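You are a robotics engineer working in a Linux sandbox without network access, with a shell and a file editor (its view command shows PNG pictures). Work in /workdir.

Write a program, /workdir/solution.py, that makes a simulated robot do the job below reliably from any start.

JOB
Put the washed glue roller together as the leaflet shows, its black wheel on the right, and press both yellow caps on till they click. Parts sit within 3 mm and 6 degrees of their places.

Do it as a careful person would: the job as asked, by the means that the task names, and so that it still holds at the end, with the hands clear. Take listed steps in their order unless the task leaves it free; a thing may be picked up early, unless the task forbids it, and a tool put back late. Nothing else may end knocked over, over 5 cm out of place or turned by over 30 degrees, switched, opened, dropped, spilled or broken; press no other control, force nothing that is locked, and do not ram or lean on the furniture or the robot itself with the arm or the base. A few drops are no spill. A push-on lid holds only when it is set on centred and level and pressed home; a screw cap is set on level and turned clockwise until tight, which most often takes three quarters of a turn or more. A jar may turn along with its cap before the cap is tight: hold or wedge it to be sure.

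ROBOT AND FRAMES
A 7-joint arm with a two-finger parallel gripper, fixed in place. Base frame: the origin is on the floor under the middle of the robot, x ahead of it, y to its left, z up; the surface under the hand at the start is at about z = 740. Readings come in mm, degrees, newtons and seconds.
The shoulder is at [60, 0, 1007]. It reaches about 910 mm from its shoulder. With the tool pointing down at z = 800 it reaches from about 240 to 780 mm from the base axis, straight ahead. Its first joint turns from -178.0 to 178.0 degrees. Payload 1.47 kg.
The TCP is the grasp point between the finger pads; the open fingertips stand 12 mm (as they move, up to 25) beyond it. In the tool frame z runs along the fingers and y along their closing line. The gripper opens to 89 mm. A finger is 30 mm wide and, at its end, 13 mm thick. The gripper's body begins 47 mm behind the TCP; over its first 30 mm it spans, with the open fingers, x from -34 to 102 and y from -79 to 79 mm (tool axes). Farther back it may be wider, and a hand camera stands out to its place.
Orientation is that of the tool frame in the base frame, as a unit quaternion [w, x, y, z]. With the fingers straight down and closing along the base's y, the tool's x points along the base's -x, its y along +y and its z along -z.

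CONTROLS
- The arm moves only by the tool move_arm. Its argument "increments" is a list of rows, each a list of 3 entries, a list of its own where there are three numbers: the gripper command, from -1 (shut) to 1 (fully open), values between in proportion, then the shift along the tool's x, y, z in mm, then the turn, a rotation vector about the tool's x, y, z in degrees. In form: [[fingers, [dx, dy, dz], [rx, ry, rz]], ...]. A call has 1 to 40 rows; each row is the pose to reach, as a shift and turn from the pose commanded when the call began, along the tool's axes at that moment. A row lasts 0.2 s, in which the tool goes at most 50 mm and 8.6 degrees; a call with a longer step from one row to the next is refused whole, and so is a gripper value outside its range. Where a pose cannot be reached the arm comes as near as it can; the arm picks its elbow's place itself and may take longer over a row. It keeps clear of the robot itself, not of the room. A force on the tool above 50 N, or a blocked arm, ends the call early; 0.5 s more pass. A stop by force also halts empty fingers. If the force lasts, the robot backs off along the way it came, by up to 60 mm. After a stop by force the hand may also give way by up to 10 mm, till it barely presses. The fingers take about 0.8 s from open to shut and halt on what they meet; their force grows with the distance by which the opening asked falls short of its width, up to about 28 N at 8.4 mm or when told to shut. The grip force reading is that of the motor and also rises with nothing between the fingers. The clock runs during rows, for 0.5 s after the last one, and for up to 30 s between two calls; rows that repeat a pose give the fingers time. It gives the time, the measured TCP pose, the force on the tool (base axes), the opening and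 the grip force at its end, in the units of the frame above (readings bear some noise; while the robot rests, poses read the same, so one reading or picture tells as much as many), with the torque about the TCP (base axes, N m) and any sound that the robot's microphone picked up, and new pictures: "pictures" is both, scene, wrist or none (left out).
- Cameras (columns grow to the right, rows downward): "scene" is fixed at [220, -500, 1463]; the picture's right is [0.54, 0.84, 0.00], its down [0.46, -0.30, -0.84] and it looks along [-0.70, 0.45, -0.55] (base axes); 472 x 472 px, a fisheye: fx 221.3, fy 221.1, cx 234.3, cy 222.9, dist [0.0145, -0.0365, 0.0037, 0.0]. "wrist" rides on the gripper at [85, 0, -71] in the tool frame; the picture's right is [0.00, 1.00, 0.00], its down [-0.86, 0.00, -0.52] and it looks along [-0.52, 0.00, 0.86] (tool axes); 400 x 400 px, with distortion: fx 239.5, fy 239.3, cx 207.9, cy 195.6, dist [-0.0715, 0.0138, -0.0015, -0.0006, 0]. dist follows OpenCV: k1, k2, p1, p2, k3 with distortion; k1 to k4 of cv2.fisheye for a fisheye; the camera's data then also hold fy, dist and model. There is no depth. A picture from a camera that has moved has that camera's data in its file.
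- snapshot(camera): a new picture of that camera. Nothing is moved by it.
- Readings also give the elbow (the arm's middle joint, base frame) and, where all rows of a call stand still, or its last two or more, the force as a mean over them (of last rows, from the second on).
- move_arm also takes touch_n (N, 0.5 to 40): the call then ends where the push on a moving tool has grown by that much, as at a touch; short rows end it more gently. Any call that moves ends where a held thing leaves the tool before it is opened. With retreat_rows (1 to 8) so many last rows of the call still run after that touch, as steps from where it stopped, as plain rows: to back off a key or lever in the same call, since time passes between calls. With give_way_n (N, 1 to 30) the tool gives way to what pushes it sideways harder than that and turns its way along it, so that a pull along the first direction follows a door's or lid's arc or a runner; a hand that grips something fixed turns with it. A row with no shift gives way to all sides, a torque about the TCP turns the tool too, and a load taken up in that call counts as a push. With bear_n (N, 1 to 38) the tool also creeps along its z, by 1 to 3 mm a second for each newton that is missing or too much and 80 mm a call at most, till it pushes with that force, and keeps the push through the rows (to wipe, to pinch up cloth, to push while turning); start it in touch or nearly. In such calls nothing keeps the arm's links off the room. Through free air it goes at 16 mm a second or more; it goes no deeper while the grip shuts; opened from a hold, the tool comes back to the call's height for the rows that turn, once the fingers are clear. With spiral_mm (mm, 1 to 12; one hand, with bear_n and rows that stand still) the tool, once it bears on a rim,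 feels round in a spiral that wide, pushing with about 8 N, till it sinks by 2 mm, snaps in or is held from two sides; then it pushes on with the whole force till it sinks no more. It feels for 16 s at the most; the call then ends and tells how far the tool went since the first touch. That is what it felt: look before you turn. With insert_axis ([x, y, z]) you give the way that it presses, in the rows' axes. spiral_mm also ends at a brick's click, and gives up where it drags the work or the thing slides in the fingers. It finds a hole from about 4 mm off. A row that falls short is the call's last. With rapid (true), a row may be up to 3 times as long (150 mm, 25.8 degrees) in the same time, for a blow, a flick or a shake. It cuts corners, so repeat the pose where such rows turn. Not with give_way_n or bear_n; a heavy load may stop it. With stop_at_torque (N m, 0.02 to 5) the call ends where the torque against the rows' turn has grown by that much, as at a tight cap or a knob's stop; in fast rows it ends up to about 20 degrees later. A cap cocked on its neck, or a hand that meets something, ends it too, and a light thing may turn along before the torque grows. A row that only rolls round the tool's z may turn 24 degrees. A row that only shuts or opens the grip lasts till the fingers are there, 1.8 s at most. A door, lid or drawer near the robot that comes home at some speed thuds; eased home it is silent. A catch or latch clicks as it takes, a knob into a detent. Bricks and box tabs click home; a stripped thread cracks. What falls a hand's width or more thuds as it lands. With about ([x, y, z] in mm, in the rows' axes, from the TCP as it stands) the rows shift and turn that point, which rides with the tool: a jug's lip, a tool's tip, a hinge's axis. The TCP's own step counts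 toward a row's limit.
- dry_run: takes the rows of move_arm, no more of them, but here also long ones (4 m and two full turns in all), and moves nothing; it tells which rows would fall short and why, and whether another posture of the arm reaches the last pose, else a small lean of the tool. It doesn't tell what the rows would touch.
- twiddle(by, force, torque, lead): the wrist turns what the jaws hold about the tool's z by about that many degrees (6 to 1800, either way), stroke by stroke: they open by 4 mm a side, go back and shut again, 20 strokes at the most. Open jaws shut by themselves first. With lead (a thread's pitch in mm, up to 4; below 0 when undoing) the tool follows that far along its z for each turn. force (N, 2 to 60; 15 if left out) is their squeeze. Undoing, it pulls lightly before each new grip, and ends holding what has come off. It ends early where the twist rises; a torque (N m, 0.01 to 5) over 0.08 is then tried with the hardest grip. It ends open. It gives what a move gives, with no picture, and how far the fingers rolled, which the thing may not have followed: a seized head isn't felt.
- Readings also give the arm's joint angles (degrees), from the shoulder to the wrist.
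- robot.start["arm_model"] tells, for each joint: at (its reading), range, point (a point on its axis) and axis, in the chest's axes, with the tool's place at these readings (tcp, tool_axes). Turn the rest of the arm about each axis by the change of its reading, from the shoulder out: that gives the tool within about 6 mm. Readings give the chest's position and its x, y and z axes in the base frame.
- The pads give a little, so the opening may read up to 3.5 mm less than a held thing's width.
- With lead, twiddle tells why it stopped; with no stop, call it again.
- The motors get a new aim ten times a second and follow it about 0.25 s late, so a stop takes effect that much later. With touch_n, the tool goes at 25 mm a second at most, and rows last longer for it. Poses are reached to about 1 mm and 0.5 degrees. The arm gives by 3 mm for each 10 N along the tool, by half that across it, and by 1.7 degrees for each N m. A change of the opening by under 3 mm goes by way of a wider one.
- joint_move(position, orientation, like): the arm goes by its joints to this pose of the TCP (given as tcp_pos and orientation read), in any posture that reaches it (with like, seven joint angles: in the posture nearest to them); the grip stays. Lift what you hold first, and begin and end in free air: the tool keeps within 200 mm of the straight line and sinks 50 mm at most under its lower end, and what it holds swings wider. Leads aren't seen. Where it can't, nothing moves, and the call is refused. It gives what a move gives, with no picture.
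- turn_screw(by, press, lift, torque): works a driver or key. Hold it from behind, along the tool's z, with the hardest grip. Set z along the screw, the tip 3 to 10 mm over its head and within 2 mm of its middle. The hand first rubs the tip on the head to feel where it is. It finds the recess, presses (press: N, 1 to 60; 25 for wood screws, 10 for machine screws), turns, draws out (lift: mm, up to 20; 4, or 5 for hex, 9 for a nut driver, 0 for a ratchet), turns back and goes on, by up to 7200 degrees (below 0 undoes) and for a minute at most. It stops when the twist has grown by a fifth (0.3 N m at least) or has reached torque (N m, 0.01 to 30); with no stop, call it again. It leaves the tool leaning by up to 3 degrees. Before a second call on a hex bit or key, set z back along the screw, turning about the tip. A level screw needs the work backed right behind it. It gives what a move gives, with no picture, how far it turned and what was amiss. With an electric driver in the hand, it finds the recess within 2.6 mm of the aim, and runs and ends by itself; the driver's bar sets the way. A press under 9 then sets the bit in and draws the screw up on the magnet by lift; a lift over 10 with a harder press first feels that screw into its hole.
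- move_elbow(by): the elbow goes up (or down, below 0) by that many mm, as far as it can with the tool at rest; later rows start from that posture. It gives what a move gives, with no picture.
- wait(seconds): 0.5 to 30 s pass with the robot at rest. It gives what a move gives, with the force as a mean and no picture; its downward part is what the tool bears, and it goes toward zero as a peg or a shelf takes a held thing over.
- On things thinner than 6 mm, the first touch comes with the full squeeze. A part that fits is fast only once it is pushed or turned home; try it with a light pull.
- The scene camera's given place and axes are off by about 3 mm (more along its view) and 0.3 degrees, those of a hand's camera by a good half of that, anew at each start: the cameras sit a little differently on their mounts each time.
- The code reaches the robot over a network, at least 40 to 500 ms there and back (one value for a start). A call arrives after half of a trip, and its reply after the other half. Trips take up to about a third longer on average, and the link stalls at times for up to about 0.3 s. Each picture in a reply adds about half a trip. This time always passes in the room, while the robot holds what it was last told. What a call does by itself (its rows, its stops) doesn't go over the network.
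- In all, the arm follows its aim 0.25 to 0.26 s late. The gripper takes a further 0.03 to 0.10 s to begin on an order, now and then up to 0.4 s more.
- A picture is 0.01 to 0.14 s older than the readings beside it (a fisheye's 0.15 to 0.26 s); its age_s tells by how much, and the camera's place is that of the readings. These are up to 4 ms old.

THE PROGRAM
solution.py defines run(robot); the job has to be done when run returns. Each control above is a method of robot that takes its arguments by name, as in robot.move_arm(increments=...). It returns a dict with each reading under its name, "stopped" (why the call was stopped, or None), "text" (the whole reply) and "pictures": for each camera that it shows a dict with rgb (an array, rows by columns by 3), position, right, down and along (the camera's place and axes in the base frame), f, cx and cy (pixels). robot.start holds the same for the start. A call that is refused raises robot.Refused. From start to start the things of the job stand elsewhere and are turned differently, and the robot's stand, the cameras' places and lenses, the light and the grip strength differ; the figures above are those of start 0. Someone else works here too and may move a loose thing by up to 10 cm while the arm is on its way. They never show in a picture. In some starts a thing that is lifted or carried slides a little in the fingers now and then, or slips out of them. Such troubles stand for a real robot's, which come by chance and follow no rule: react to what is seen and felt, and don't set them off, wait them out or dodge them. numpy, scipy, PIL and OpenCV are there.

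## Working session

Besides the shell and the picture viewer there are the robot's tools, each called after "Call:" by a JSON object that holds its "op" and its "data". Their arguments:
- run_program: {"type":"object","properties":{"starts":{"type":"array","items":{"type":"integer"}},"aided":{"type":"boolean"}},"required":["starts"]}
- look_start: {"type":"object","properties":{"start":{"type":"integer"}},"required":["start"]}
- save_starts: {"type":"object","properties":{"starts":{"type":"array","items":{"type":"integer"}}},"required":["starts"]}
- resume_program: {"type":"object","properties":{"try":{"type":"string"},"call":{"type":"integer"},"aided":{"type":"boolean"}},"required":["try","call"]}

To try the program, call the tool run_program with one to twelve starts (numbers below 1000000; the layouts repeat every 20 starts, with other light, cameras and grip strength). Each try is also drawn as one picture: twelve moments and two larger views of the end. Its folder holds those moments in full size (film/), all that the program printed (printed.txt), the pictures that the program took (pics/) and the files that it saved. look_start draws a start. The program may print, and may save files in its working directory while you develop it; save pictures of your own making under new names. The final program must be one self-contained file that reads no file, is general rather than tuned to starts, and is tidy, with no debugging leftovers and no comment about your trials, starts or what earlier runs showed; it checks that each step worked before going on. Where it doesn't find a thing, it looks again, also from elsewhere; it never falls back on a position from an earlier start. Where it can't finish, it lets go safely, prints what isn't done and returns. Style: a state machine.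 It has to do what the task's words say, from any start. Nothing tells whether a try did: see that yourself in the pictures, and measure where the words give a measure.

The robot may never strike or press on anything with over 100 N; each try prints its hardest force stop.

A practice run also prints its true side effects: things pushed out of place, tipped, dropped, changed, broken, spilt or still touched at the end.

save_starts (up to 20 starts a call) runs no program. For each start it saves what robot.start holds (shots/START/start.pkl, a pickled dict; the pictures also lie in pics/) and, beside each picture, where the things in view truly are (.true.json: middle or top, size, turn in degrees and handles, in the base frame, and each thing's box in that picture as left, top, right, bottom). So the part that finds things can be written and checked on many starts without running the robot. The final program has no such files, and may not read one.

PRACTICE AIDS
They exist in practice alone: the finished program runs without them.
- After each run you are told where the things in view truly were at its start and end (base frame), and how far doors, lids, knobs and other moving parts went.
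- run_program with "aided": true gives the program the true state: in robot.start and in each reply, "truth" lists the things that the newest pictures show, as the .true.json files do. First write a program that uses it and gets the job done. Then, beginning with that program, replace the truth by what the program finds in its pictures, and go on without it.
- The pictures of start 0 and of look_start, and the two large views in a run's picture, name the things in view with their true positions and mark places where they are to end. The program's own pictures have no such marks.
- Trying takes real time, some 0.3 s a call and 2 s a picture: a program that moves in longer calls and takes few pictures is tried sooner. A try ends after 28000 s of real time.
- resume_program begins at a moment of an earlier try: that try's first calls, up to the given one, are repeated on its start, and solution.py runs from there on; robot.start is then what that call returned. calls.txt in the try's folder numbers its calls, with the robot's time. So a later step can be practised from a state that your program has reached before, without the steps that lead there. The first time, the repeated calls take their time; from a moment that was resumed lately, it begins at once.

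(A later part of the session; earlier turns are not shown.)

```bash
cd /workdir; cat src/60_job.py
```

```text
# ---------------------------------------------------------------- the job

# A step of the leaflet: the part's seat in the frame, its place in the rack, the heights above the seat
# at which it meets its guides and at which it may be let go, its top, and the push that seats it.
Step = collections.namedtuple("Step", "name shape seat in_rack gates drops top push")
STEPS = (
    Step("trough", TROUGH, (0, 0, 26), None, (94, 6), (0,), -11, 8),
    Step("wiper", WIPER, (0, 24.5, 74), (0, 74, 34), (58,), (0, 10, 20), 26, 6),
    Step("brass roller", BRASS, (0, 0, 56), (0, -80, 38), (54,), range(0, 28, 3), 20, 0),
    Step("rubber roller", RUBBER, (0, 0, 88), (0, 0, 34), (22,), (0, 3, 6), 12, 0),
    Step("right cap", CAP, (72, 0, 109), None, (7.5,), (0,), 9.4, 20),
    Step("left cap", CAP, (-72, 0, 109), None, (7.5,), (0,), 9.4, 20),
    Step("shelf", SHELF, (0, -56, 71), None, (9,), (0, 2, 4), 4.7, 8),
)
SURE, LIKELY = 0.45, 0.2        # credits
MOST_TROUBLES = 12              # in one step, counting each new grip
SET_DOWN_DROPS = (0, 3, 6, 9, 12, 15)
PROBES = ((0, 0), (1.6, 0), (-1.6, 0), (0, 1.3), (0, -1.3), (3, 0), (-3, 0))    # for a roller's slots, in the frame


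class Trouble(Exception):
    """Something did not work. The message tells what; a state may be named that puts it right."""

    def __init__(self, message, remedy=None):
        super().__init__(message)
        self.remedy = remedy


def misfit(shape, at, goal):
    """How far a pose is from the nearest one that looks like the goal, in mm and degrees."""
    errors = [untwist(inverse(levelled(shape, goal @ twin)) @ levelled(shape, at)) for twin in shape.twins]
    error = min(errors, key=lambda e: norm(e[3:]))
    return norm(error[:3]), norm(error[3:])


def lies_at(part, goal, mm, degrees):
    return np.less(misfit(part.shape, part.pose, goal), (mm, degrees)).all()


def awkwardness(places):
    """How far places lie from the ring in which the hand can come at a part from all sides."""
    return np.maximum(0, np.abs(norm((places - SHOULDER)[..., :2]) - 500) - 30)


class Assembly:
    """A state machine: each state is a method that returns the next one."""

    def __init__(self, robot):
        self.arm = Arm(robot)
        self.ahead = azimuth(self.arm.tool[:3, 3])
        self.frame = self.rack = None
        self.leaflets = []
        self.views = []             # of the last survey
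        self.close_views = []       # of this step's part since it last moved
        self.table = None           # the cells of the grid that lie on the table
        self.loose = {}             # for each step to come, its part where last seen
        self.done = []
        self.plan = NO_PLAN
        self.staging = False        # whether the plan only sets the part down for a better grip
        self.hold = None            # the part's pose in the hand
        self.shunned = []           # grasps that failed
        self.barren = []            # places where a part seemed to be and was not
        self.troubles = 0
        self.stagings = []          # where the part has been set down since it last fell
        self.remedy = None

    def run(self):
        state = self.survey
        while state:
            try:
                state = state()
            except (Trouble, self.arm.robot.Refused, ValueError) as trouble:
                print(f"{self.step.name}: {trouble}")
                self.troubles += 1
                self.remedy = getattr(trouble, "remedy", None)
                state = self.recover if self.troubles < MOST_TROUBLES else self.give_up
                if self.troubles > MOST_TROUBLES + 3:
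                    break
        missing = [step.name for step in STEPS if step not in self.done]
        print("Not done: " + ", ".join(missing) if missing else "The glue roller is put together.")

    # ------------------------------------------------------------ what is known

    @property
    def step(self):
        return next((step for step in STEPS if step not in self.done), STEPS[-1])

    def seat(self, step):
        return self.frame.pose @ shift(*step.seat)

    def seated(self):
        return [Thing(step.shape, self.seat(step)) for step in self.done]

    def things(self, but=None):
        """All that is known to stand on the table."""
        known = [self.frame, self.rack, *self.leaflets, *self.loose.values()]
        return [thing for thing in known if thing is not None and thing is not but] + self.seated()

    def adopt(self, part):
        """Take a part for this step. If it was meant for a later one, that step gets this one's."""
        for step, other in self.loose.items():
            if other.shape is part.shape and norm(other.position - part.position) < 15:
                self.loose[step] = self.loose[self.step]
        self.loose[self.step] = part

    def near(self, position, distance):
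        return self.table & (norm((GRID - position)[..., :2]) < distance)

    def find_leaflets(self, region):
        """The leaflet that stands in a region, and that of any other work on the table."""
        self.leaflets = []
        for where, least in ((region, 0), (self.table, 0.3)):
            leaflet = search(LEAFLET, self.views, self.things(), where)
            self.leaflets += [leaflet] * bool(credit_of(leaflet) > least)

    def free_spots(self, part):
        """Places near a part, in easy reach and away from the table's edge, with bare table all round."""
        greys = [view.likeness("table") * (1 - view.likeness("white")) for view in self.views]
        distance = norm((GRID - part.position)[..., :2])
        bare = (from_above(self.views, greys) > 0.6) | (distance < part.shape.radius + 10)
        bare = (bare & self.table).astype(np.uint8)
        for thing in self.things(but=part):
            cells = (apply(thing.pose, thing.shape.shell) - GRID[0, 0])[:, :2] / CELL
            cv2.fillConvexPoly(bare, cv2.convexHull(np.round(cells).astype(np.int32)), 0)
        room = CELL * cv2.distanceTransform(bare, cv2.DIST_L2, 3) - part.shape.radius
        inland = CELL * cv2.distanceTransform(self.table.astype(np.uint8), cv2.DIST_L2, 3)
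        merit = 4 * np.minimum(room, 50) + 1.5 * np.minimum(inland, 150) - 0.5 * distance - awkwardness(GRID)
        merit[room < 5] = -np.inf
        spots = []
        while len(spots) < 4 and merit.max() > -np.inf:
            spots.append(GRID[np.unravel_index(merit.argmax(), merit.shape)])
            merit[norm(GRID - spots[-1]) < 90] = -np.inf
        return spots

    def resting_places(self, part):
        """Poses in which a part can be left on the table, each with a cost. Its top had best face sideways."""
        shape, places = part.shape, []
        for (i, spot), yaw in itertools.product(enumerate(self.free_spots(part)), range(0, 360, 30)):
            for rest, regrips in zip(shape.rests, shape.regrips):
                at = shift(*spot) @ turn(z=yaw) @ rest
                cost = 35 * regrips + 1.5 * i + awkwardness(spot) / 25
                cost += 8 * abs(0.25 + at[:3, 2] @ direction(azimuth(spot)))
                cost += 8 * sum(norm(old[:3, 3] - spot) < 60 and old[:3, 2] @ at[:3, 2] > 0.7 for old in self.stagings)
                places += [(at @ twin, cost) for twin in shape.twins if cost < np.inf]
        return places

    # ------------------------------------------------------------ moves and looks

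    def feel(self, goal, step=40.0, **options):
        """Move toward a pose; tells whether a touch ended the move."""
        stopped = self.arm.go(goal, step, **options)
        if self.hold is None and "left the tool" in str(stopped):
            stopped = self.arm.go(goal, step, **options)
        self.check_hold()
        if stopped == "out of reach":
            raise Trouble("a pose is out of reach")
        return bool(stopped)

    def move(self, goal, step=40.0, **options):
        if self.feel(goal, step, **options):
            raise Trouble("the hand met something on its way")

    def check_hold(self):
        if self.hold is not None and self.arm.opening < 0.5 * self.plan.width:
            last = (self.arm.tool @ self.hold)[:3, 3]
            below = shift(*last[:2], floor_under(last, self.things())) @ self.step.shape.rests[0]
            arrived = norm(last - self.plan.goal[:3, 3]) < 20
            self.loose[self.step] = Thing(self.step.shape, self.plan.goal if arrived else below)
            self.hold, self.stagings = None, []
            raise Trouble("it slipped out of the fingers")

    def travel(self, goal, but=None):
        load = None if self.hold is None else apply(self.hold, self.step.shape.shell)
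        stops = route(self.arm.tool, goal, self.arm.opening, self.things(but), load)
        if stops is None:
            raise Trouble("there is no clear way")
        for stop in stops:
            if stop is goal or norm(untwist(inverse(self.arm.tool) @ stop)) > 6 < norm(untwist(inverse(goal) @ stop)):
                self.move(stop)

    def look(self):
        """A view of the room, past whatever the hand holds."""
        return self.arm.look(None if self.hold is None else Thing(self.step.shape, self.hold))

    def look_round(self, target, distance, count, blinds, taken=()):
        """The views already taken of a place, and so many more from other sides."""
        views = list(taken)
        if self.arm.grip < 1 and self.hold is None:
            self.arm.open_to(89)
        for tool in viewpoints(target, distance, count, self.things(), blinds, taken):
            self.travel(tool)
            views.append(self.look())
        return views or [self.look()]

    def in_hand(self, view, others):
        """The held part as a view shows it. It is taken to have slid far only where that fits clearly better."""
        def fitted(swing=0, slack=(4, 0.3, 4, 0.25, 5, 0.8), span=18):
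            tips = shift(z=reach_of_tips(self.plan.width) - 6)
            at = view.tool @ tips @ turn(y=swing) @ inverse(tips) @ self.plan.hold
            return refit(Thing(self.step.shape, at, slack, view.tool[:3, :3]), [view], others, span=span)

        part, slid = fitted(0, (1.2, 0.3, 1.8, 0.25, 1.5, 0.6), 10), fitted()
        if max(part.support, slid.support) < 0.42:
            self.hold = inverse(view.tool) @ max(map(fitted, range(-60, 61, 10)), key=lambda t: t.support).pose
            raise Trouble("it has turned in the fingers", self.put_aside)
        if slid.clarity > 1.2 * part.clarity:
            part, self.plan = slid, self.plan._replace(hold=inverse(view.tool) @ slid.pose)
        self.hold = inverse(view.tool) @ part.pose
        return part

    def inspect(self, guess, others):
        """A loose part as two close looks at a guess of its pose show it."""
        views = self.look_round(guess.position, 240, 2, others)
        self.close_views += views
        if self.rack:
            rack = refit(self.rack, views, [t for t in others if t is not self.rack] + [guess], span=6)
            self.rack.pose = rack.pose if rack.sure and rack.seen > 200 else self.rack.pose
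        part = settle(guess, views, others)
        if part.shape.lookalikes and (self.troubles or part.shape is CAP):
            part = right_way_up(part, best_views(part.position, self.close_views, others, 4), others)
        part.pose = shift(z=max(0, TABLE - bottom_of(part.shape, part.pose))) @ levelled(part.shape, part.pose)
        part.slack = Thing.ON_TABLE
        return part

    def aim(self, lift):
        """By sight, bring the held part so far above its seat."""
        goal_in_frame = inverse(self.frame.pose) @ self.plan.goal
        for patience in range(6):
            view = self.arm.look()
            others = self.things(but=self.frame)
            part = self.in_hand(view, others + [self.frame])
            frame = refit(self.frame, [view], others + [part], (3, 3, 1, 0.08, 0.08, 1), span=18)
            if frame.support < 0.55 or frame.credit < LIKELY:
                raise Trouble("the frame is not where it was", self.find_frame)
            goal = shift(z=lift) @ frame.pose @ goal_in_frame
            error = untwist(inverse(part.pose) @ goal)
            if part.shape.rolls:
                goal = goal @ turn(x=-error[3])
                error[3] = 0
            off = goal[:3, 3] - part.position
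            if norm(off[:2]) < 0.5 + 0.1 * patience and abs(off[2]) < 2 and norm(error[3:]) * part.shape.radius < 50:
                return
            self.move(goal @ inverse(part.pose) @ view.tool, 10.0, start=view.tool, touch_n=8)

    def lift(self):
        """How far the held part is above its goal."""
        return (self.arm.tool @ self.hold)[2, 3] - self.plan.goal[2, 3]

    def sink(self, depth, touch, **options):
        return self.feel(shift(z=-depth) @ self.arm.tool, 3.0 if depth > 15 else 1.5, touch_n=touch, **options)

    def bear(self, force, **options):
        self.arm.stay(6, bear_n=force, insert_axis=(-Z @ self.arm.tool[:3, :3]).tolist(), **options)
        self.check_hold()

    def rise(self, by):
        self.move(raised(self.arm.tool, self.arm.tool[2, 3] + by), 5.0, give_way_n=3, touch_n=20)

    def get_clear(self):
        """Lift the hand, and what it holds, above all that stands on the table."""
        lowest = self.arm.tool[2, 3] - reach_of_tips(0)
        if self.hold is not None:
            lowest = min(lowest, bottom_of(self.step.shape, self.arm.tool @ self.hold))
        if lowest < TABLE + HEADROOM - 15:
            self.rise(TABLE + HEADROOM - 10 - lowest)

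    def let_go(self):
        self.hold = None
        self.arm.open_to(self.arm.opening + LET_GO + 0.5)

    # ------------------------------------------------------------ states

    def survey(self):
        """Look along the table from high up, to both sides as far as it goes."""
        def look_at(angle):
            self.move(viewpoint(foot + 520 * direction(angle), angle, 490, 0))
            self.views.append(self.arm.look())
            return self.views[-1]

        foot = np.r_[SHOULDER[:2], TABLE]
        self.move(raised(self.arm.tool, 1100))
        self.arm.open_to(89)
        self.views = []
        middle = self.ahead + 9 * (self.troubles % 3)
        first = look_at(middle)
        for side in (1, -1):
            view = first
            for angle in middle + side * np.array([27, 54, 81]):
                strip = foot + np.arange(350, 750, 10)[:, None] * direction(angle - 10 * side)
                if view.likeness("table").take(view.spots(strip)).mean() < 0.08 or abs(angle) > 150:
                    break
                view = look_at(angle)
        self.table = table_top(self.views)
        if not self.leaflets:
            self.find_leaflets(self.table)
        frame = search(FRAME, self.views, self.leaflets, self.table)
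        if frame is None or frame.credit < LIKELY:
            raise Trouble("the frame is not to be seen")
        self.frame = frame
        return self.calibrate

    def calibrate(self):
        """Fix the frame's pose and the camera's mount from four sides, starting from how the views disagree."""
        views = self.look_round(self.frame.position + 50 * Z, 235, 4, self.leaflets)
        others, mount = self.things(but=self.frame), self.arm.mount.copy()
        apart = [refit(self.frame, [view], others, (8, 8, 5, 0.08, 0.08, 2), span=18).position - self.frame.position
                 for view in views]
        causes = np.vstack([np.c_[X, Y, -view.camera[:3, :3]] for view in views])
        if len(views) > 2:
            self.arm.mount[:3] += np.clip(np.linalg.lstsq(causes, np.concatenate(apart), rcond=0.1)[0][2:], -9, 9)
        self.frame = refit(self.frame, views, others)
        fit([self.frame], views, others, (6, 5, 4, 3, 2, 2, 1.5, 1.5), calibrate=len(views) > 2)
        if self.frame.support < (0.6 if self.troubles else 0.75):
            self.arm.mount[:] = mount
            raise Trouble("the frame is not where it was", self.survey)
        return self.take_stock

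    def take_stock(self):
        """Find the rack and all loose parts in the pictures of the survey."""
        region = self.near(self.frame.position, 550)
        self.loose = {}
        if self.rack is None:
            self.find_leaflets(region)
            self.rack = search(RACK, self.views, self.things(), region)
        for place in self.barren:
            region &= ~self.near(place, 40)
        for step in sorted((s for s in STEPS if s not in self.done), key=lambda s: (not s.in_rack, s.shape is TROUGH)):
            if step.in_rack and self.rack and not (step is self.step and self.troubles):
                self.loose[step] = Thing(step.shape, self.rack.pose @ shift(*step.in_rack))
                continue
            for rests in (step.shape.rests[:1], step.shape.rests):
                part = search(step.shape, self.views, self.things(), region, rests)
                if part and part.credit > (LIKELY / 2 if rests is step.shape.rests else SURE):
                    self.loose[step] = part
                    break
        return self.locate

    def find_frame(self):
        """Look for the frame round where it was, aiming beside it so that the held part does not hide it."""
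        views, place = [], self.frame.position
        for angle in (90, 180, 270):
            views += self.look_round(place + 150 * direction(azimuth(place) + angle), 330, 1, [])
        others = [thing for thing in (self.rack, *self.leaflets, *self.loose.values()) if thing]
        frame = refit(self.frame, views, self.things(but=self.frame))
        if not frame.sure:
            frame = max(frame, search(FRAME, views, others, self.near(place, 200)), key=credit_of)
        if frame.credit < LIKELY:
            raise Trouble("the frame is not to be seen", self.put_aside)
        moved = np.hypot(*misfit(FRAME, frame.pose, self.frame.pose)) > 2
        self.plan = self.plan._replace(goal=frame.pose @ inverse(self.frame.pose) @ self.plan.goal)
        self.frame = frame
        return self.carry if moved else self.put_aside

    def locate(self):
        """Look at this step's part from close by. Where it has just been set down, a faint sight of it will do."""
        guess = self.loose.get(self.step)
        if guess is None:
            raise Trouble("it is not to be seen")
        self.close_views = []
        part = self.inspect(guess, self.things(but=guess))
        as_left = self.stagings and lies_at(part, self.stagings[-1], 8, 10)
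        if not (part.sure or as_left and part.credit > LIKELY):
            return self.hunt
        self.adopt(part)
        return self.review if self.troubles else self.choose_grasp

    def hunt(self):
        """Search for the part: in its seat, round where it was, farther off, then on top of things.

        If it is nowhere plain to see, the best faint sight of it near where it was is worth a try.
        """
        guess = self.loose[self.step]
        shape, others, faint = guess.shape, self.things(but=guess), []

        def in_seat(*_):
            part = settle(Thing(shape, self.seat(self.step)), self.close_views, others)
            return part if part.sure else None

        for method, reach, looks in ((in_seat, 0, 0), (search, 160, 0), (search, 340, 3),
                                     (search_askew, 130, 0), (search_askew, 340, 2)):
            if looks:
                self.close_views = self.look_round(guess.position, 400, looks, others, self.close_views)
            found = method(shape, self.close_views, others, self.near(guess.position, reach))
            if credit_of(found) > LIKELY:
                part = self.inspect(found, others)
                if part.sure:
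                    self.adopt(part)
                    return self.review
                if min(part.support, part.crosswise) > 0.5 and norm(part.position - guess.position) < 200:
                    faint.append(part)
        part = max(faint, key=credit_of, default=None)
        if credit_of(part) > 0.35:
            self.adopt(part)
            return self.review
        self.barren.append(self.loose.pop(self.step).position)
        raise Trouble("it is not where it was")

    def review(self):
        """See whether the loose parts beside this one still lie where they did."""
        place = self.loose[self.step].position
        for step, old in self.loose.items():
            if step is not self.step and norm(old.position - place) < 140:
                others = self.things(but=old)
                views = best_views(old.position, self.close_views, others, 4)
                seen = refit(old, views, others)
                if not seen.sure:
                    seen = search(old.shape, views, others, self.near(old.position, 100))
                self.loose[step] = seen if seen and seen.sure else old
        return self.choose_grasp

    def choose_grasp(self):
        """Plan to take the part straight to its seat, or else to where it can be gripped better."""
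        step, part = self.step, self.loose[self.step]
        if lies_at(part, self.seat(step), 2.8, 5):
            del self.loose[step]
            return self.press if step.shape is CAP else self.check
        others = self.things(but=part)
        goals = [(goal, 0) for goal in likenesses(step.shape, self.seat(step))]
        self.plan, self.staging = plan_move(part, goals, others, step.drops, self.shunned), False
        reluctance = 14 + 15 * len(self.stagings)
        if self.plan.cost > 2 + reluctance:
            goals = self.resting_places(part)
            staged = plan_move(part, goals, others, SET_DOWN_DROPS, self.shunned)
            if staged is NO_PLAN and self.plan is NO_PLAN:
                staged = plan_move(part, goals, others, SET_DOWN_DROPS, self.shunned, rough=True)
            if staged.cost + reluctance < self.plan.cost:
                self.plan, self.staging = staged, True
        if self.plan is NO_PLAN:
            raise Trouble("the hand has no room to grip it", self.hunt if self.troubles % 2 else None)
        return self.pick

    def pick(self):
        part, plan = self.loose[self.step], self.plan
        others, grasp = self.things(but=part), inverse(part.pose) @ plan.tool
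        self.shunned.append(plan.tool)
        self.travel(plan.tool @ shift(z=-70))
        self.arm.open_to(plan.width + plan.spare)
        for back in (22, 0):
            view = self.arm.look()
            seen = refit(part, [view], others, (5, 5, 0.5, 0.08, 0.08, 4))
            if self.troubles:
                askew = refit(seen, [view], others, (3, 3, 3, 3, 3, 3))
                seen = askew if askew.clarity > 1.15 * seen.clarity else seen
            if seen.credit < 0.5 * min(self.loose[self.step].credit, 0.6):
                raise Trouble("it is not where it was")
            part = seen
            goal = part.pose @ grasp @ shift(z=-back)
            if self.feel(goal, 5.0, start=view.tool, touch_n=5) and norm((self.arm.tool - goal)[:3, 3]) > 4:
                raise Trouble("the hand met something on its way")
        self.arm.open_to(0)
        if not max(0.5 * plan.width, plan.width - 4) < self.arm.opening < plan.width + (6 if self.staging else 2):
            self.arm.open_to(plan.width + plan.spare)
            raise Trouble("the fingers did not close on it")
        self.hold, self.arm.latched = plan.hold, False
        del self.loose[self.step]
        self.rise(45)
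        self.in_hand(self.arm.look(), others)
        return self.set_down if self.staging else self.carry

    def put_aside(self):
        """Plan to leave the held part on the table, to start the step afresh; failing that, where it came from."""
        part = Thing(self.step.shape, self.arm.tool @ self.hold)
        options = []
        for rest, cost in self.resting_places(part):
            for goal in likenesses(part.shape, rest):
                tool = goal @ inverse(self.plan.hold)
                options.append((cost + strain(tool) + (lean_of(tool) / 16) ** 2, goal, tool))
        self.plan, self.staging = self.plan._replace(goal=self.plan.tool @ self.plan.hold, drop=0), True
        for cost, goal, tool in sorted((o for o in options if o[0] < np.inf), key=lambda option: option[0]):
            leaving, drop = way_out(tool, self.plan.width, self.things(), SET_DOWN_DROPS)
            if leaving < np.inf:
                self.plan = self.plan._replace(goal=goal, drop=drop)
                break
        return self.set_down

    def set_down(self):
        """Stand the part on the free spot of the plan. If it hangs askew in the fingers, the table rights it."""
        shape, goal = self.step.shape, self.plan.goal
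        tool = shift(z=self.plan.drop) @ goal @ inverse(self.plan.hold)
        hang = max(0, bottom_of(shape, tool @ self.plan.hold) - bottom_of(shape, tool @ self.hold))
        self.stagings.append(goal)
        self.travel(shift(z=hang + 25) @ tool)
        self.sink(hang + 30, 3)
        if self.arm.tool[2, 3] > tool[2, 3] + 12:
            self.sink(self.arm.tool[2, 3] - tool[2, 3], 10)
        self.let_go()
        self.loose[self.step] = Thing(shape, goal)
        self.troubles += 1
        self.rise(40)
        return self.locate if self.troubles < MOST_TROUBLES else self.give_up

    def carry(self):
        """Bring the part over the frame."""
        above = max(self.step.gates[0] + 12, TABLE + HEADROOM - 10 - bottom_of(self.step.shape, self.plan.goal))
        self.travel(shift(z=above) @ self.plan.goal @ inverse(self.hold))
        return self.insert

    def insert(self):
        """Aim the part at its guides and lower it by feel; a cap is pushed on till it clicks."""
        step, drop = self.step, self.plan.drop
        for gate in step.gates:
            rim = max(gate - 5, 0.65 * gate, drop + 2)      # stopped above this, the part is not in its guides
            self.aim(gate + 4)
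            aimed = self.arm.tool
            self.sink(min(12, self.lift() - drop + 2), 3)
            if self.lift() > rim and step.push:
                self.bear(step.push, spiral_mm=2.5)
            for aside in PROBES:
                if self.lift() > rim and not step.push:
                    self.move(shift(*self.frame.pose[:3, :2] @ aside) @ aimed, 5.0, touch_n=8)
                    self.sink(12, 5, give_way_n=2)
        if step.shape is CAP and not self.arm.latched:
            self.bear(step.push)
        for _ in range(3):
            if drop + 2.5 < self.lift() <= rim and step.shape is not CAP:
                self.sink(self.lift() - drop + 2 * (drop == 0), 6, give_way_n=2)
        if self.lift() > drop + 4.5 or step.shape is CAP and self.lift() < -5 and not self.arm.latched:
            raise Trouble("it did not go in")
        self.let_go()
        self.get_clear()
        return self.press if step.shape is CAP and not self.arm.latched else self.check

    def press(self):
        """Press the part home with the shut fingertips."""
        step = self.step
        top = self.seat(step)[:3, 3] + (step.top + reach_of_tips(0)) * Z
        tools = [hand(top, heading(self.frame.pose[:3, 0]) + yaw) for yaw in range(0, 360, 90)]
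        tool = min(tools, key=lambda t: strain(t) - room_for([t], 0, self.things()))
        self.arm.open_to(0)
        self.travel(shift(z=20) @ tool)
        self.move(shift(z=14) @ tool, 10.0, touch_n=4)
        self.sink(18, 4)
        self.bear(30 if step.shape is CAP else 8)
        self.rise(25)
        self.get_clear()
        return self.check

    def check(self):
        """See from two sides that the part sits in its place."""
        step = self.step
        views = self.look_round(self.seat(step)[:3, 3], 215, 2, self.things())
        frame = refit(self.frame, views, self.things(but=self.frame) + [Thing(step.shape, self.seat(step))])
        if frame.credit < LIKELY:
            raise Trouble("the frame is not where it was", self.survey)
        self.frame = frame
        part = refit(Thing(step.shape, self.seat(step)), views, self.things(), (4, 4, 4, 5, 5, 5))
        fit([frame, part], views, self.things(but=frame), first=[frame.pose, self.seat(step)])
        off, turned = misfit(step.shape, part.pose, self.seat(step))
        proud = part.position[2] - self.seat(step)[2, 3]
        if part.credit < LIKELY or off > 2.8 or turned > 5 or step.shape is CAP and not self.arm.latched and proud > 1:
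            self.loose[step] = part
            nearly = part.credit > LIKELY and off < 8 and proud > 1 and self.troubles % 3 < 2
            raise Trouble("it does not sit in its place", self.press if nearly else None)
        self.loose.pop(step, None)
        self.done.append(step)
        self.troubles, self.stagings, self.shunned, self.barren = 0, [], [], []
        return self.withdraw if len(self.done) == len(STEPS) else self.locate

    def recover(self):
        """Get clear, then take the step up again from what is known."""
        self.get_clear()
        if self.hold is not None:
            again = self.set_down if self.staging else self.carry
            return self.remedy or (again if self.troubles % 3 else self.put_aside)
        return self.remedy or (self.locate if self.step in self.loose else self.survey)

    def give_up(self):
        """Leave the held part on the table, or else gently on whatever is under it."""
        if self.hold is not None and self.troubles > MOST_TROUBLES:
            self.sink(self.arm.tool[2, 3] - TABLE, 3)
            self.let_go()
        self.get_clear()
        return self.withdraw if self.hold is None else self.put_aside

    def withdraw(self):
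        self.arm.go(raised(self.arm.tool, 1050, 60))
        return None


def run(robot):
    Assembly(robot).run()
```

```bash
cd /workdir; cat src/10_geometry.py src/30_vision.py
```

```text
"""Assemble the glue roller: trough, wiper, brass roller, rubber roller, two caps, shelf.

Every part is found by fitting its known outline to wrist-camera pictures, gripped where the
hand is clear of all that is known, aimed by sight against the frame and seated by feel.
Lengths are in mm, angles in degrees, forces in N; poses are 4 x 4 matrices in the base frame.
"""
import collections
import functools
import itertools
import re

import cv2
import numpy as np
from scipy.linalg import block_diag
from scipy.spatial.transform import Rotation

TABLE = 740.0
SHOULDER = np.array([60.0, 0.0, 1007.0])
X, Y, Z = np.eye(3)


# ---------------------------------------------------------------- poses

def pose(position=(0, 0, 0), axes=None):
    result = np.eye(4)
    result[:3, 3] = position
    if axes is not None:
        result[:3, :3] = axes
    return result


def shift(x=0.0, y=0.0, z=0.0):
    return pose((x, y, z))


def turn(x=0.0, y=0.0, z=0.0):
    return pose(axes=Rotation.from_rotvec([x, y, z], degrees=True).as_matrix())


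def twist(six):
    """The pose of a shift (first three) and a rotation vector (last three)."""
    return shift(*six[:3]) @ turn(*six[3:])


def untwist(p):
    return np.r_[p[:3, 3], Rotation.from_matrix(p[:3, :3]).as_rotvec(degrees=True)]


def inverse(p):
    return pose(-p[:3, :3].T @ p[:3, 3], p[:3, :3].T)


def apply(p, points):
    return np.asarray(points, float) @ p[:3, :3].T + p[:3, 3]


def norm(v):
    return np.linalg.norm(v, axis=-1)


def unit(v):
    return v / np.maximum(norm(v), 1e-9)[..., None]


def wrap(angle):
    return (angle + 180.0) % 360.0 - 180.0


def heading(v):
    return float(np.degrees(np.arctan2(v[1], v[0])))


def direction(angle):
    return np.array([np.cos(np.radians(angle)), np.sin(np.radians(angle)), 0.0])


def azimuth(position):
    return heading(np.asarray(position) - SHOULDER)


def hand(position, yaw, lean=(0, 0, 0)):
    """The tool pointing down with its x at the heading yaw, then leant by a rotation vector."""
    return shift(*position) @ turn(*lean) @ turn(z=yaw) @ turn(x=180)


def yaw_and_lean(tool):
    along = tool[:3, 2]
    axis = np.cross(-Z, along)
    lean = unit(axis) * np.degrees(np.arctan2(norm(axis), -along[2]))
    return heading((turn(*-lean) @ tool)[:3, 0]), lean




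# ---------------------------------------------------------------- seeing

CAMERA_IN_TOOL = shift(85.3, 0, -70.8) @ turn(y=-31.2) @ turn(z=90)
COLOURS = {     # hue and its spread, range of saturation, range of brightness
    "red": ((2, 13), (0.24, 2), (0.12, 9)),
    "yellow": ((46, 11), (0.5, 2), (0.35, 9)),
    "brass": ((46, 12), (0.45, 2), (0.12, 9)),
    "beech": ((34, 9), (0.22, 0.62), (0.6, 9)),
    "oak": ((26, 9), (0.27, 0.7), (0.5, 9)),
    "blue": ((222, 35), (0.15, 2), (0.12, 9)),
    "black": ((0, 200), (-1, 0.33), (-1, 0.68)),
    "grey": ((0, 200), (-1, 0.2), (0.5, 9)),
    "white": ((0, 200), (-1, 0.22), (1.28, 9)),
    "table": ((0, 200), (-1, 0.11), (0.5, 9)),
}

# Edge points in the base frame and as pixels, their normals in the picture, and on which side of
# them (1 or -1) the thing's colour lies where they are on its outline against the background.
Edges = collections.namedtuple("Edges", "points pixels normals sides")


class View:
    """A wrist picture with the pose of the camera that took it."""

    def __init__(self, picture, tcp_position, opening, mount, load=None):
        self.data = picture
        self.smooth = cv2.GaussianBlur(picture["rgb"].astype(np.float32), (0, 0), 0.6)
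        axes = Rotation.from_matrix(np.c_[picture["right"], picture["down"], picture["along"]]).as_matrix()
        self.tool = pose(picture["position"], axes) @ inverse(CAMERA_IN_TOOL)
        self.tool[:3, 3] = (self.tool[:3, 3] + tcp_position) / 2
        self.mount = mount      # shared estimate of how the camera really sits on the hand
        self.jitter = np.zeros(6)
        self.riders = [Thing(gripper_shape(round(opening), as_seen=True), np.eye(4))] + [load] * bool(load)
        self.maps = {}

    @property
    def camera(self):
        return self.tool @ twist(self.jitter) @ CAMERA_IN_TOOL @ twist(self.mount)

    def project(self, points):
        local = apply(inverse(self.camera), points)
        return np.stack(self.lens(local[..., 0], local[..., 1], local[..., 2]), -1)

    def lens(self, right, down, along):
        k1, k2, p1, p2, k3 = map(float, self.data["dist"])
        along = np.maximum(along, 1.0)
        x, y = np.clip(right / along, -1.5, 1.5), np.clip(down / along, -1.5, 1.5)
        r = x * x + y * y
        gain = 1 + r * (k1 + r * (k2 + r * k3)) + 2 * (p1 * y + p2 * x)
        return (self.data["f"] * (x * gain + p2 * r) + self.data["cx"],
                self.data["fy"] * (y * gain + p1 * r) + self.data["cy"])

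    def rays(self, pixels):
        d = self.data
        matrix = np.array([[d["f"], 0, d["cx"]], [0, d["fy"], d["cy"]], [0, 0, 1.0]])
        flat = cv2.undistortPoints(np.reshape(pixels, (-1, 1, 2)).astype(float), matrix, np.array(d["dist"], float))
        return np.c_[flat[:, 0], np.ones(len(flat))] @ self.camera[:3, :3].T

    def spots(self, points, moves=np.eye(4)[None]):
        """For each move and each point, the index of its pixel in a flattened image."""
        height, width = self.smooth.shape[:2]
        local = (inverse(self.camera) @ moves)[:, :3].transpose(1, 0, 2).astype(np.float32)
        columns, rows = self.lens(*(local @ np.c_[points, np.ones(len(points))].T.astype(np.float32)))
        return (np.clip(rows + 0.5, 0, height - 1).astype(np.int32) * width
                + np.clip(columns + 0.5, 0, width - 1).astype(np.int32))

    def field_past(self, things):
        """1 where the picture shows the room past the things and the hand, else 0."""
        height, width = self.smooth.shape[:2]
        pixels = np.stack(np.meshgrid(np.arange(2, width, 4), np.arange(2, height, 4)), -1).reshape(-1, 2)
        field = self.shows(self.camera[:3, 3] + 2000 * self.rays(pixels), pixels, things).reshape(height // 4, -1)
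        return cv2.resize(field.astype(np.float32), (width, height), interpolation=cv2.INTER_NEAREST)

    def open_field(self):
        return self.field_past([])

    def hsv(self):
        """Hue, saturation and brightness, with the grey of the table as the measure."""
        rgb = self.smooth.reshape(-1, 3)
        top = rgb.max(1)
        grey = rgb[(np.ptp(rgb, axis=1) < 0.17 * top) & (top > 65) & (top < 250)]
        grey = np.vstack([grey, np.full((300, 3), 130.0)])
        warmth = grey[:, 0] / grey[:, 2]
        grey = grey[warmth <= np.percentile(warmth, 45)]
        tint = np.median(grey / grey.mean(1, keepdims=True), 0) * np.percentile(grey.mean(1), 45)
        return cv2.cvtColor((self.smooth / tint).astype(np.float32), cv2.COLOR_RGB2HSV)

    def likeness(self, colour):
        """How well each pixel has that colour, from 0 to 1."""
        def within(value, low, high, soft):
            return np.clip(np.minimum(value - low, high - value) / soft + 0.5, 0, 1)

        if colour not in self.maps:
            (hue, spread), saturation, brightness = COLOURS[colour]
            h, s, v = np.moveaxis(self.hsv, 2, 0)
            self.maps[colour] = (within(wrap(h - hue), -spread, spread, 4) * within(s, *saturation, 0.08)
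                                 * within(v, *brightness, 0.15) * self.open_field).astype(np.float32)
        return self.maps[colour]

    def edginess(self, reach):
        """For eight directions, how clear a colour step lies within so many pixels."""
        if reach not in self.maps:
            dx, dy = (cv2.Sobel(self.smooth, cv2.CV_32F, *order, scale=1 / 8) for order in ((1, 0), (0, 1)))
            slopes = [norm(dx * n[0] + dy * n[1]) for n in map(direction, np.arange(8) * 22.5)]
            layers = []
            for k, slope in enumerate(slopes):
                step = np.maximum(slope - 1.5 * slopes[k - 4] - 1, 0).astype(np.float32)
                step = step / (step + 5) * cv2.erode(self.open_field, np.ones((5, 5)))
                discs = [cv2.getStructuringElement(cv2.MORPH_ELLIPSE, (2 * r + 1,) * 2) for r in (reach, reach // 2)]
                layers.append(sum(cv2.dilate(step, disc) for disc in discs) / 2)
            self.maps[reach] = np.array(layers)
        return self.maps[reach]

    def shows(self, points, pixels, others=()):
        """Which points lie in the picture, clear of the hand and of the other things."""
        height, width = self.smooth.shape[:2]
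        clear = ((pixels > 4) & (pixels < (width - 5, 0.865 * height))).all(1)
        eye = self.camera[:3, 3]
        for rider in self.riders:
            clear &= ~Thing(rider.shape, self.tool @ twist(self.jitter) @ rider.pose).hides(eye, points, 1.2)
        for other in others:
            clear &= ~other.hides(eye, points, 0.4)
        return clear

    def edges_of(self, thing, others=()):
        """The points of the thing's edges that are in sight."""
        camera, back = self.camera, inverse(thing.pose)
        eye = apply(back, camera[:3, 3])
        local, tangents = thing.shape.outline(eye)
        keep = ~thing.shape.hides(eye, local)
        points, ahead = apply(thing.pose, local[keep]), apply(thing.pose, (local + 0.2 * tangents)[keep])
        pixels = self.project(points)
        along = self.project(ahead) - pixels
        keep = self.shows(points, pixels, others) & (norm(along) > 10 / norm(points - camera[:3, 3]))
        points, pixels, normals = points[keep], pixels[keep], unit(along[keep])[:, ::-1] * (1, -1)
        ends = (apply(back, points + aside * normals @ camera[:3, :2].T) for aside in (1.2, -1.2))
        plus, minus = (thing.shape.hides(eye, eye + 4 * (end - eye), 0, coloured=True) for end in ends)
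        return Edges(points, pixels, normals, 1.0 * plus - minus)

    def gradients(self, edges):
        """How many pixels each edge point goes along its normal for a mm along x, y and z."""
        return np.stack([((self.project(edges.points + 0.01 * e) - edges.pixels) * edges.normals).sum(1) / 0.01
                         for e in (X, Y, Z)], 1)

    def steps_across(self, edges, colour, span):
        """Offsets along the edges' normals, the colour step at each, and how well its sides suit the edge."""
        offsets = np.arange(-span - 2, span + 2.01, 0.5)

        def profile(image, aside):
            spots = edges.pixels + aside * edges.normals[:, ::-1] * (-1, 1)
            spots = spots[:, None] + offsets[:, None] * edges.normals[:, None]
            return cv2.remap(image, spots.astype(np.float32), None, cv2.INTER_CUBIC, borderMode=cv2.BORDER_REPLICATE)

        rgb = sum(profile(self.smooth, aside) for aside in (-1, 0, 1)) / 3
        tint = np.clip(profile(self.likeness(colour), 0), 0, 1)
        plus, minus, sides = tint[:, 8:], tint[:, :-8], edges.sides[:, None]
        inside, outside = np.where(sides > 0, plus, minus), np.where(sides > 0, minus, plus)
        suiting = np.where(sides == 0, 0.7, (0.3 + 0.7 * inside) * (1 - 0.3 * outside))
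        return offsets[4:-4], norm(rgb[:, 5:-3] - rgb[:, 3:-5]), suiting

    def nearest_edges(self, edges, colour, span):
        """Along each normal, the offset to the likeliest colour step, its strength and how well it suits."""
        offsets, slope, suiting = self.steps_across(edges, colour, span + 0.5)
        inner, offsets, suiting = slope[:, 1:-1], offsets[1:-1], suiting[:, 1:-1]
        peaks = (inner >= slope[:, :-2]) & (inner > slope[:, 2:])
        merit = peaks * np.minimum(inner, 20 + 0.3 * inner) * suiting * np.exp(-(offsets / span) ** 2)
        best, rows = merit.argmax(1), np.arange(len(merit))
        a, b, c = (slope[rows, best + k] for k in range(3))
        found = merit.max(1) > 0
        return offsets[best] + found * 0.25 * (a - c) / np.minimum(a - 2 * b + c, -1e-6), found * b, suiting[rows, best]


def levers(gradients, arms):
    return np.c_[gradients, np.radians(np.cross(arms, gradients))]


SCATTER = np.random.default_rng(0).uniform(-1, 1, (4000, 6)).astype(np.float32)


def align(thing, views, others, span):
    """Of many poses within the thing's slack and so many pixels, take the one whose edges fit best."""
    axes = block_diag(thing.slack_axes, thing.slack_axes)
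    rows, merits = [np.zeros((0, 6))], []
    for view in views:
        edges = view.edges_of(thing, others)
        if len(edges.points) > 2:
            _, slope, suiting = view.steps_across(edges, thing.shape.colour, span + 3)
            peaks = slope * (slope >= cv2.dilate(slope, np.ones((1, 3))))
            merits.append(suiting * peaks ** 2 / (peaks ** 2 + 60))
            rows.append(levers(view.gradients(edges), edges.points - thing.position) @ axes)
    if not merits:
        return
    rows, merits = np.vstack(rows), np.vstack(merits)
    limits = np.minimum(2 * np.array(thing.slack), span / np.maximum(np.percentile(np.abs(rows), 97, axis=0), 1e-6))
    rows, width = (2 * rows * limits).astype(np.float32), merits.shape[1]
    best, starts = np.zeros((1, 6), np.float32), width * np.arange(len(rows), dtype=np.int32)
    for spread, blur in ((1, 3), (0.35, 2), (0.15, 1.5), (0.06, 1.5)):
        field = np.max([np.roll(merits, k, 1) * np.exp(-0.5 * (k / blur) ** 2) for k in range(-6, 7)], 0)
        field[:, :3] = field[:, -3:] = 0
        tries = np.vstack([best, best[np.arange(len(SCATTER)) % len(best)] + spread * SCATTER])
        columns = (np.clip(few @ rows.T + width / 2, 0, width - 1) for few in np.array_split(tries, 32))
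        scores = np.concatenate([field.take(c.astype(np.int32) + starts).mean(1) for c in columns])
        scores *= 1 - 0.01 * ((tries * limits / thing.slack) ** 2).sum(1)
        best = tries[np.argsort(-scores)[:int(1 + 60 * spread)]]
    thing.move(axes @ (best[0] * limits))


def fit(things, views, others=(), spans=(2.5, 2, 1.5, 1.5), calibrate=False, first=None):
    """Move the things until their edges lie on those of the pictures, within their slack from the first poses.

    With several views each one's pose may give by its reading noise; with calibrate, the
    camera's mount is estimated too.
    """
    first = first or [thing.pose for thing in things]
    jitter = (0.45, 0.45, 0.45, 0.07, 0.07, 0.07) if len(views) > 1 else (1e-3,) * 6
    mount = (2, 2, 2, 0.25, 0.25, 0.25) if calibrate else (1e-3,) * 6
    stiffness = 1 / np.concatenate([t.slack for t in things] + [jitter] * len(views) + [mount]).astype(float) ** 2
    axes = block_diag(*[t.slack_axes for t in things for _ in range(2)], np.eye(6 * len(views) + 6))
    prior = axes * stiffness @ axes.T
    for span in spans:
        moved = [np.r_[t.position - p[:3, 3], untwist(t.pose @ inverse(p))[3:]] for t, p in zip(things, first)]
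        state = np.concatenate(moved + [v.jitter * (len(views) > 1) for v in views] + [views[0].mount * calibrate])
        normal, pull = prior.copy(), -prior @ state
        for i, thing in enumerate(things):
            found, counted, clear, thing.seen = np.zeros(2), np.array([1e-9, 4]), 0, 0
            for j, view in enumerate(views):
                edges = view.edges_of(thing, [t for t in (*things, *others) if t is not thing])
                if len(edges.points) < 3:
                    continue
                offsets, strength, suiting = view.nearest_edges(edges, thing.shape.colour, span)
                weights = suiting * np.clip((strength - 2.5) / 10, 0, 1) / (1 + (offsets / (0.35 * span)) ** 2) ** 2
                rarest = np.linalg.eigh(edges.normals.T @ edges.normals)[1][:, 0]
                counts = np.array([np.ones(len(offsets)), (edges.normals @ rarest) ** 2])
                found += counts @ (np.clip((strength - 2) / 4, 0, 1) * (np.abs(offsets) < 0.9))
                counted += counts.sum(1)
                clear += np.sum(suiting * strength / (strength + 10) * np.exp(-offsets ** 2))
                thing.seen += len(offsets)
                gradients = view.gradients(edges)
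                rows = np.zeros((len(offsets), len(prior)))
                rows[:, 6 * i:6 * i + 6] = levers(gradients, edges.points - thing.position)
                for column, seat in ((6 * (len(things) + j), view.tool), (len(prior) - 6, view.camera)):
                    rows[:, column:column + 6] = -levers(gradients @ seat[:3, :3], apply(inverse(seat), edges.points))
                normal += rows.T @ (rows * weights[:, None])
                pull += rows.T @ (weights * offsets)
            (thing.support, thing.crosswise), thing.clarity = found / counted, clear / max(thing.seen, 1)
        steps = np.linalg.solve(normal, pull).reshape(-1, 6)
        for thing, step in zip(things, steps):
            thing.move(step)
        if len(views) > 1:
            for view, step in zip(views, steps[len(things):]):
                view.jitter = view.jitter + step
        if calibrate:
            views[0].mount += steps[-1]
```

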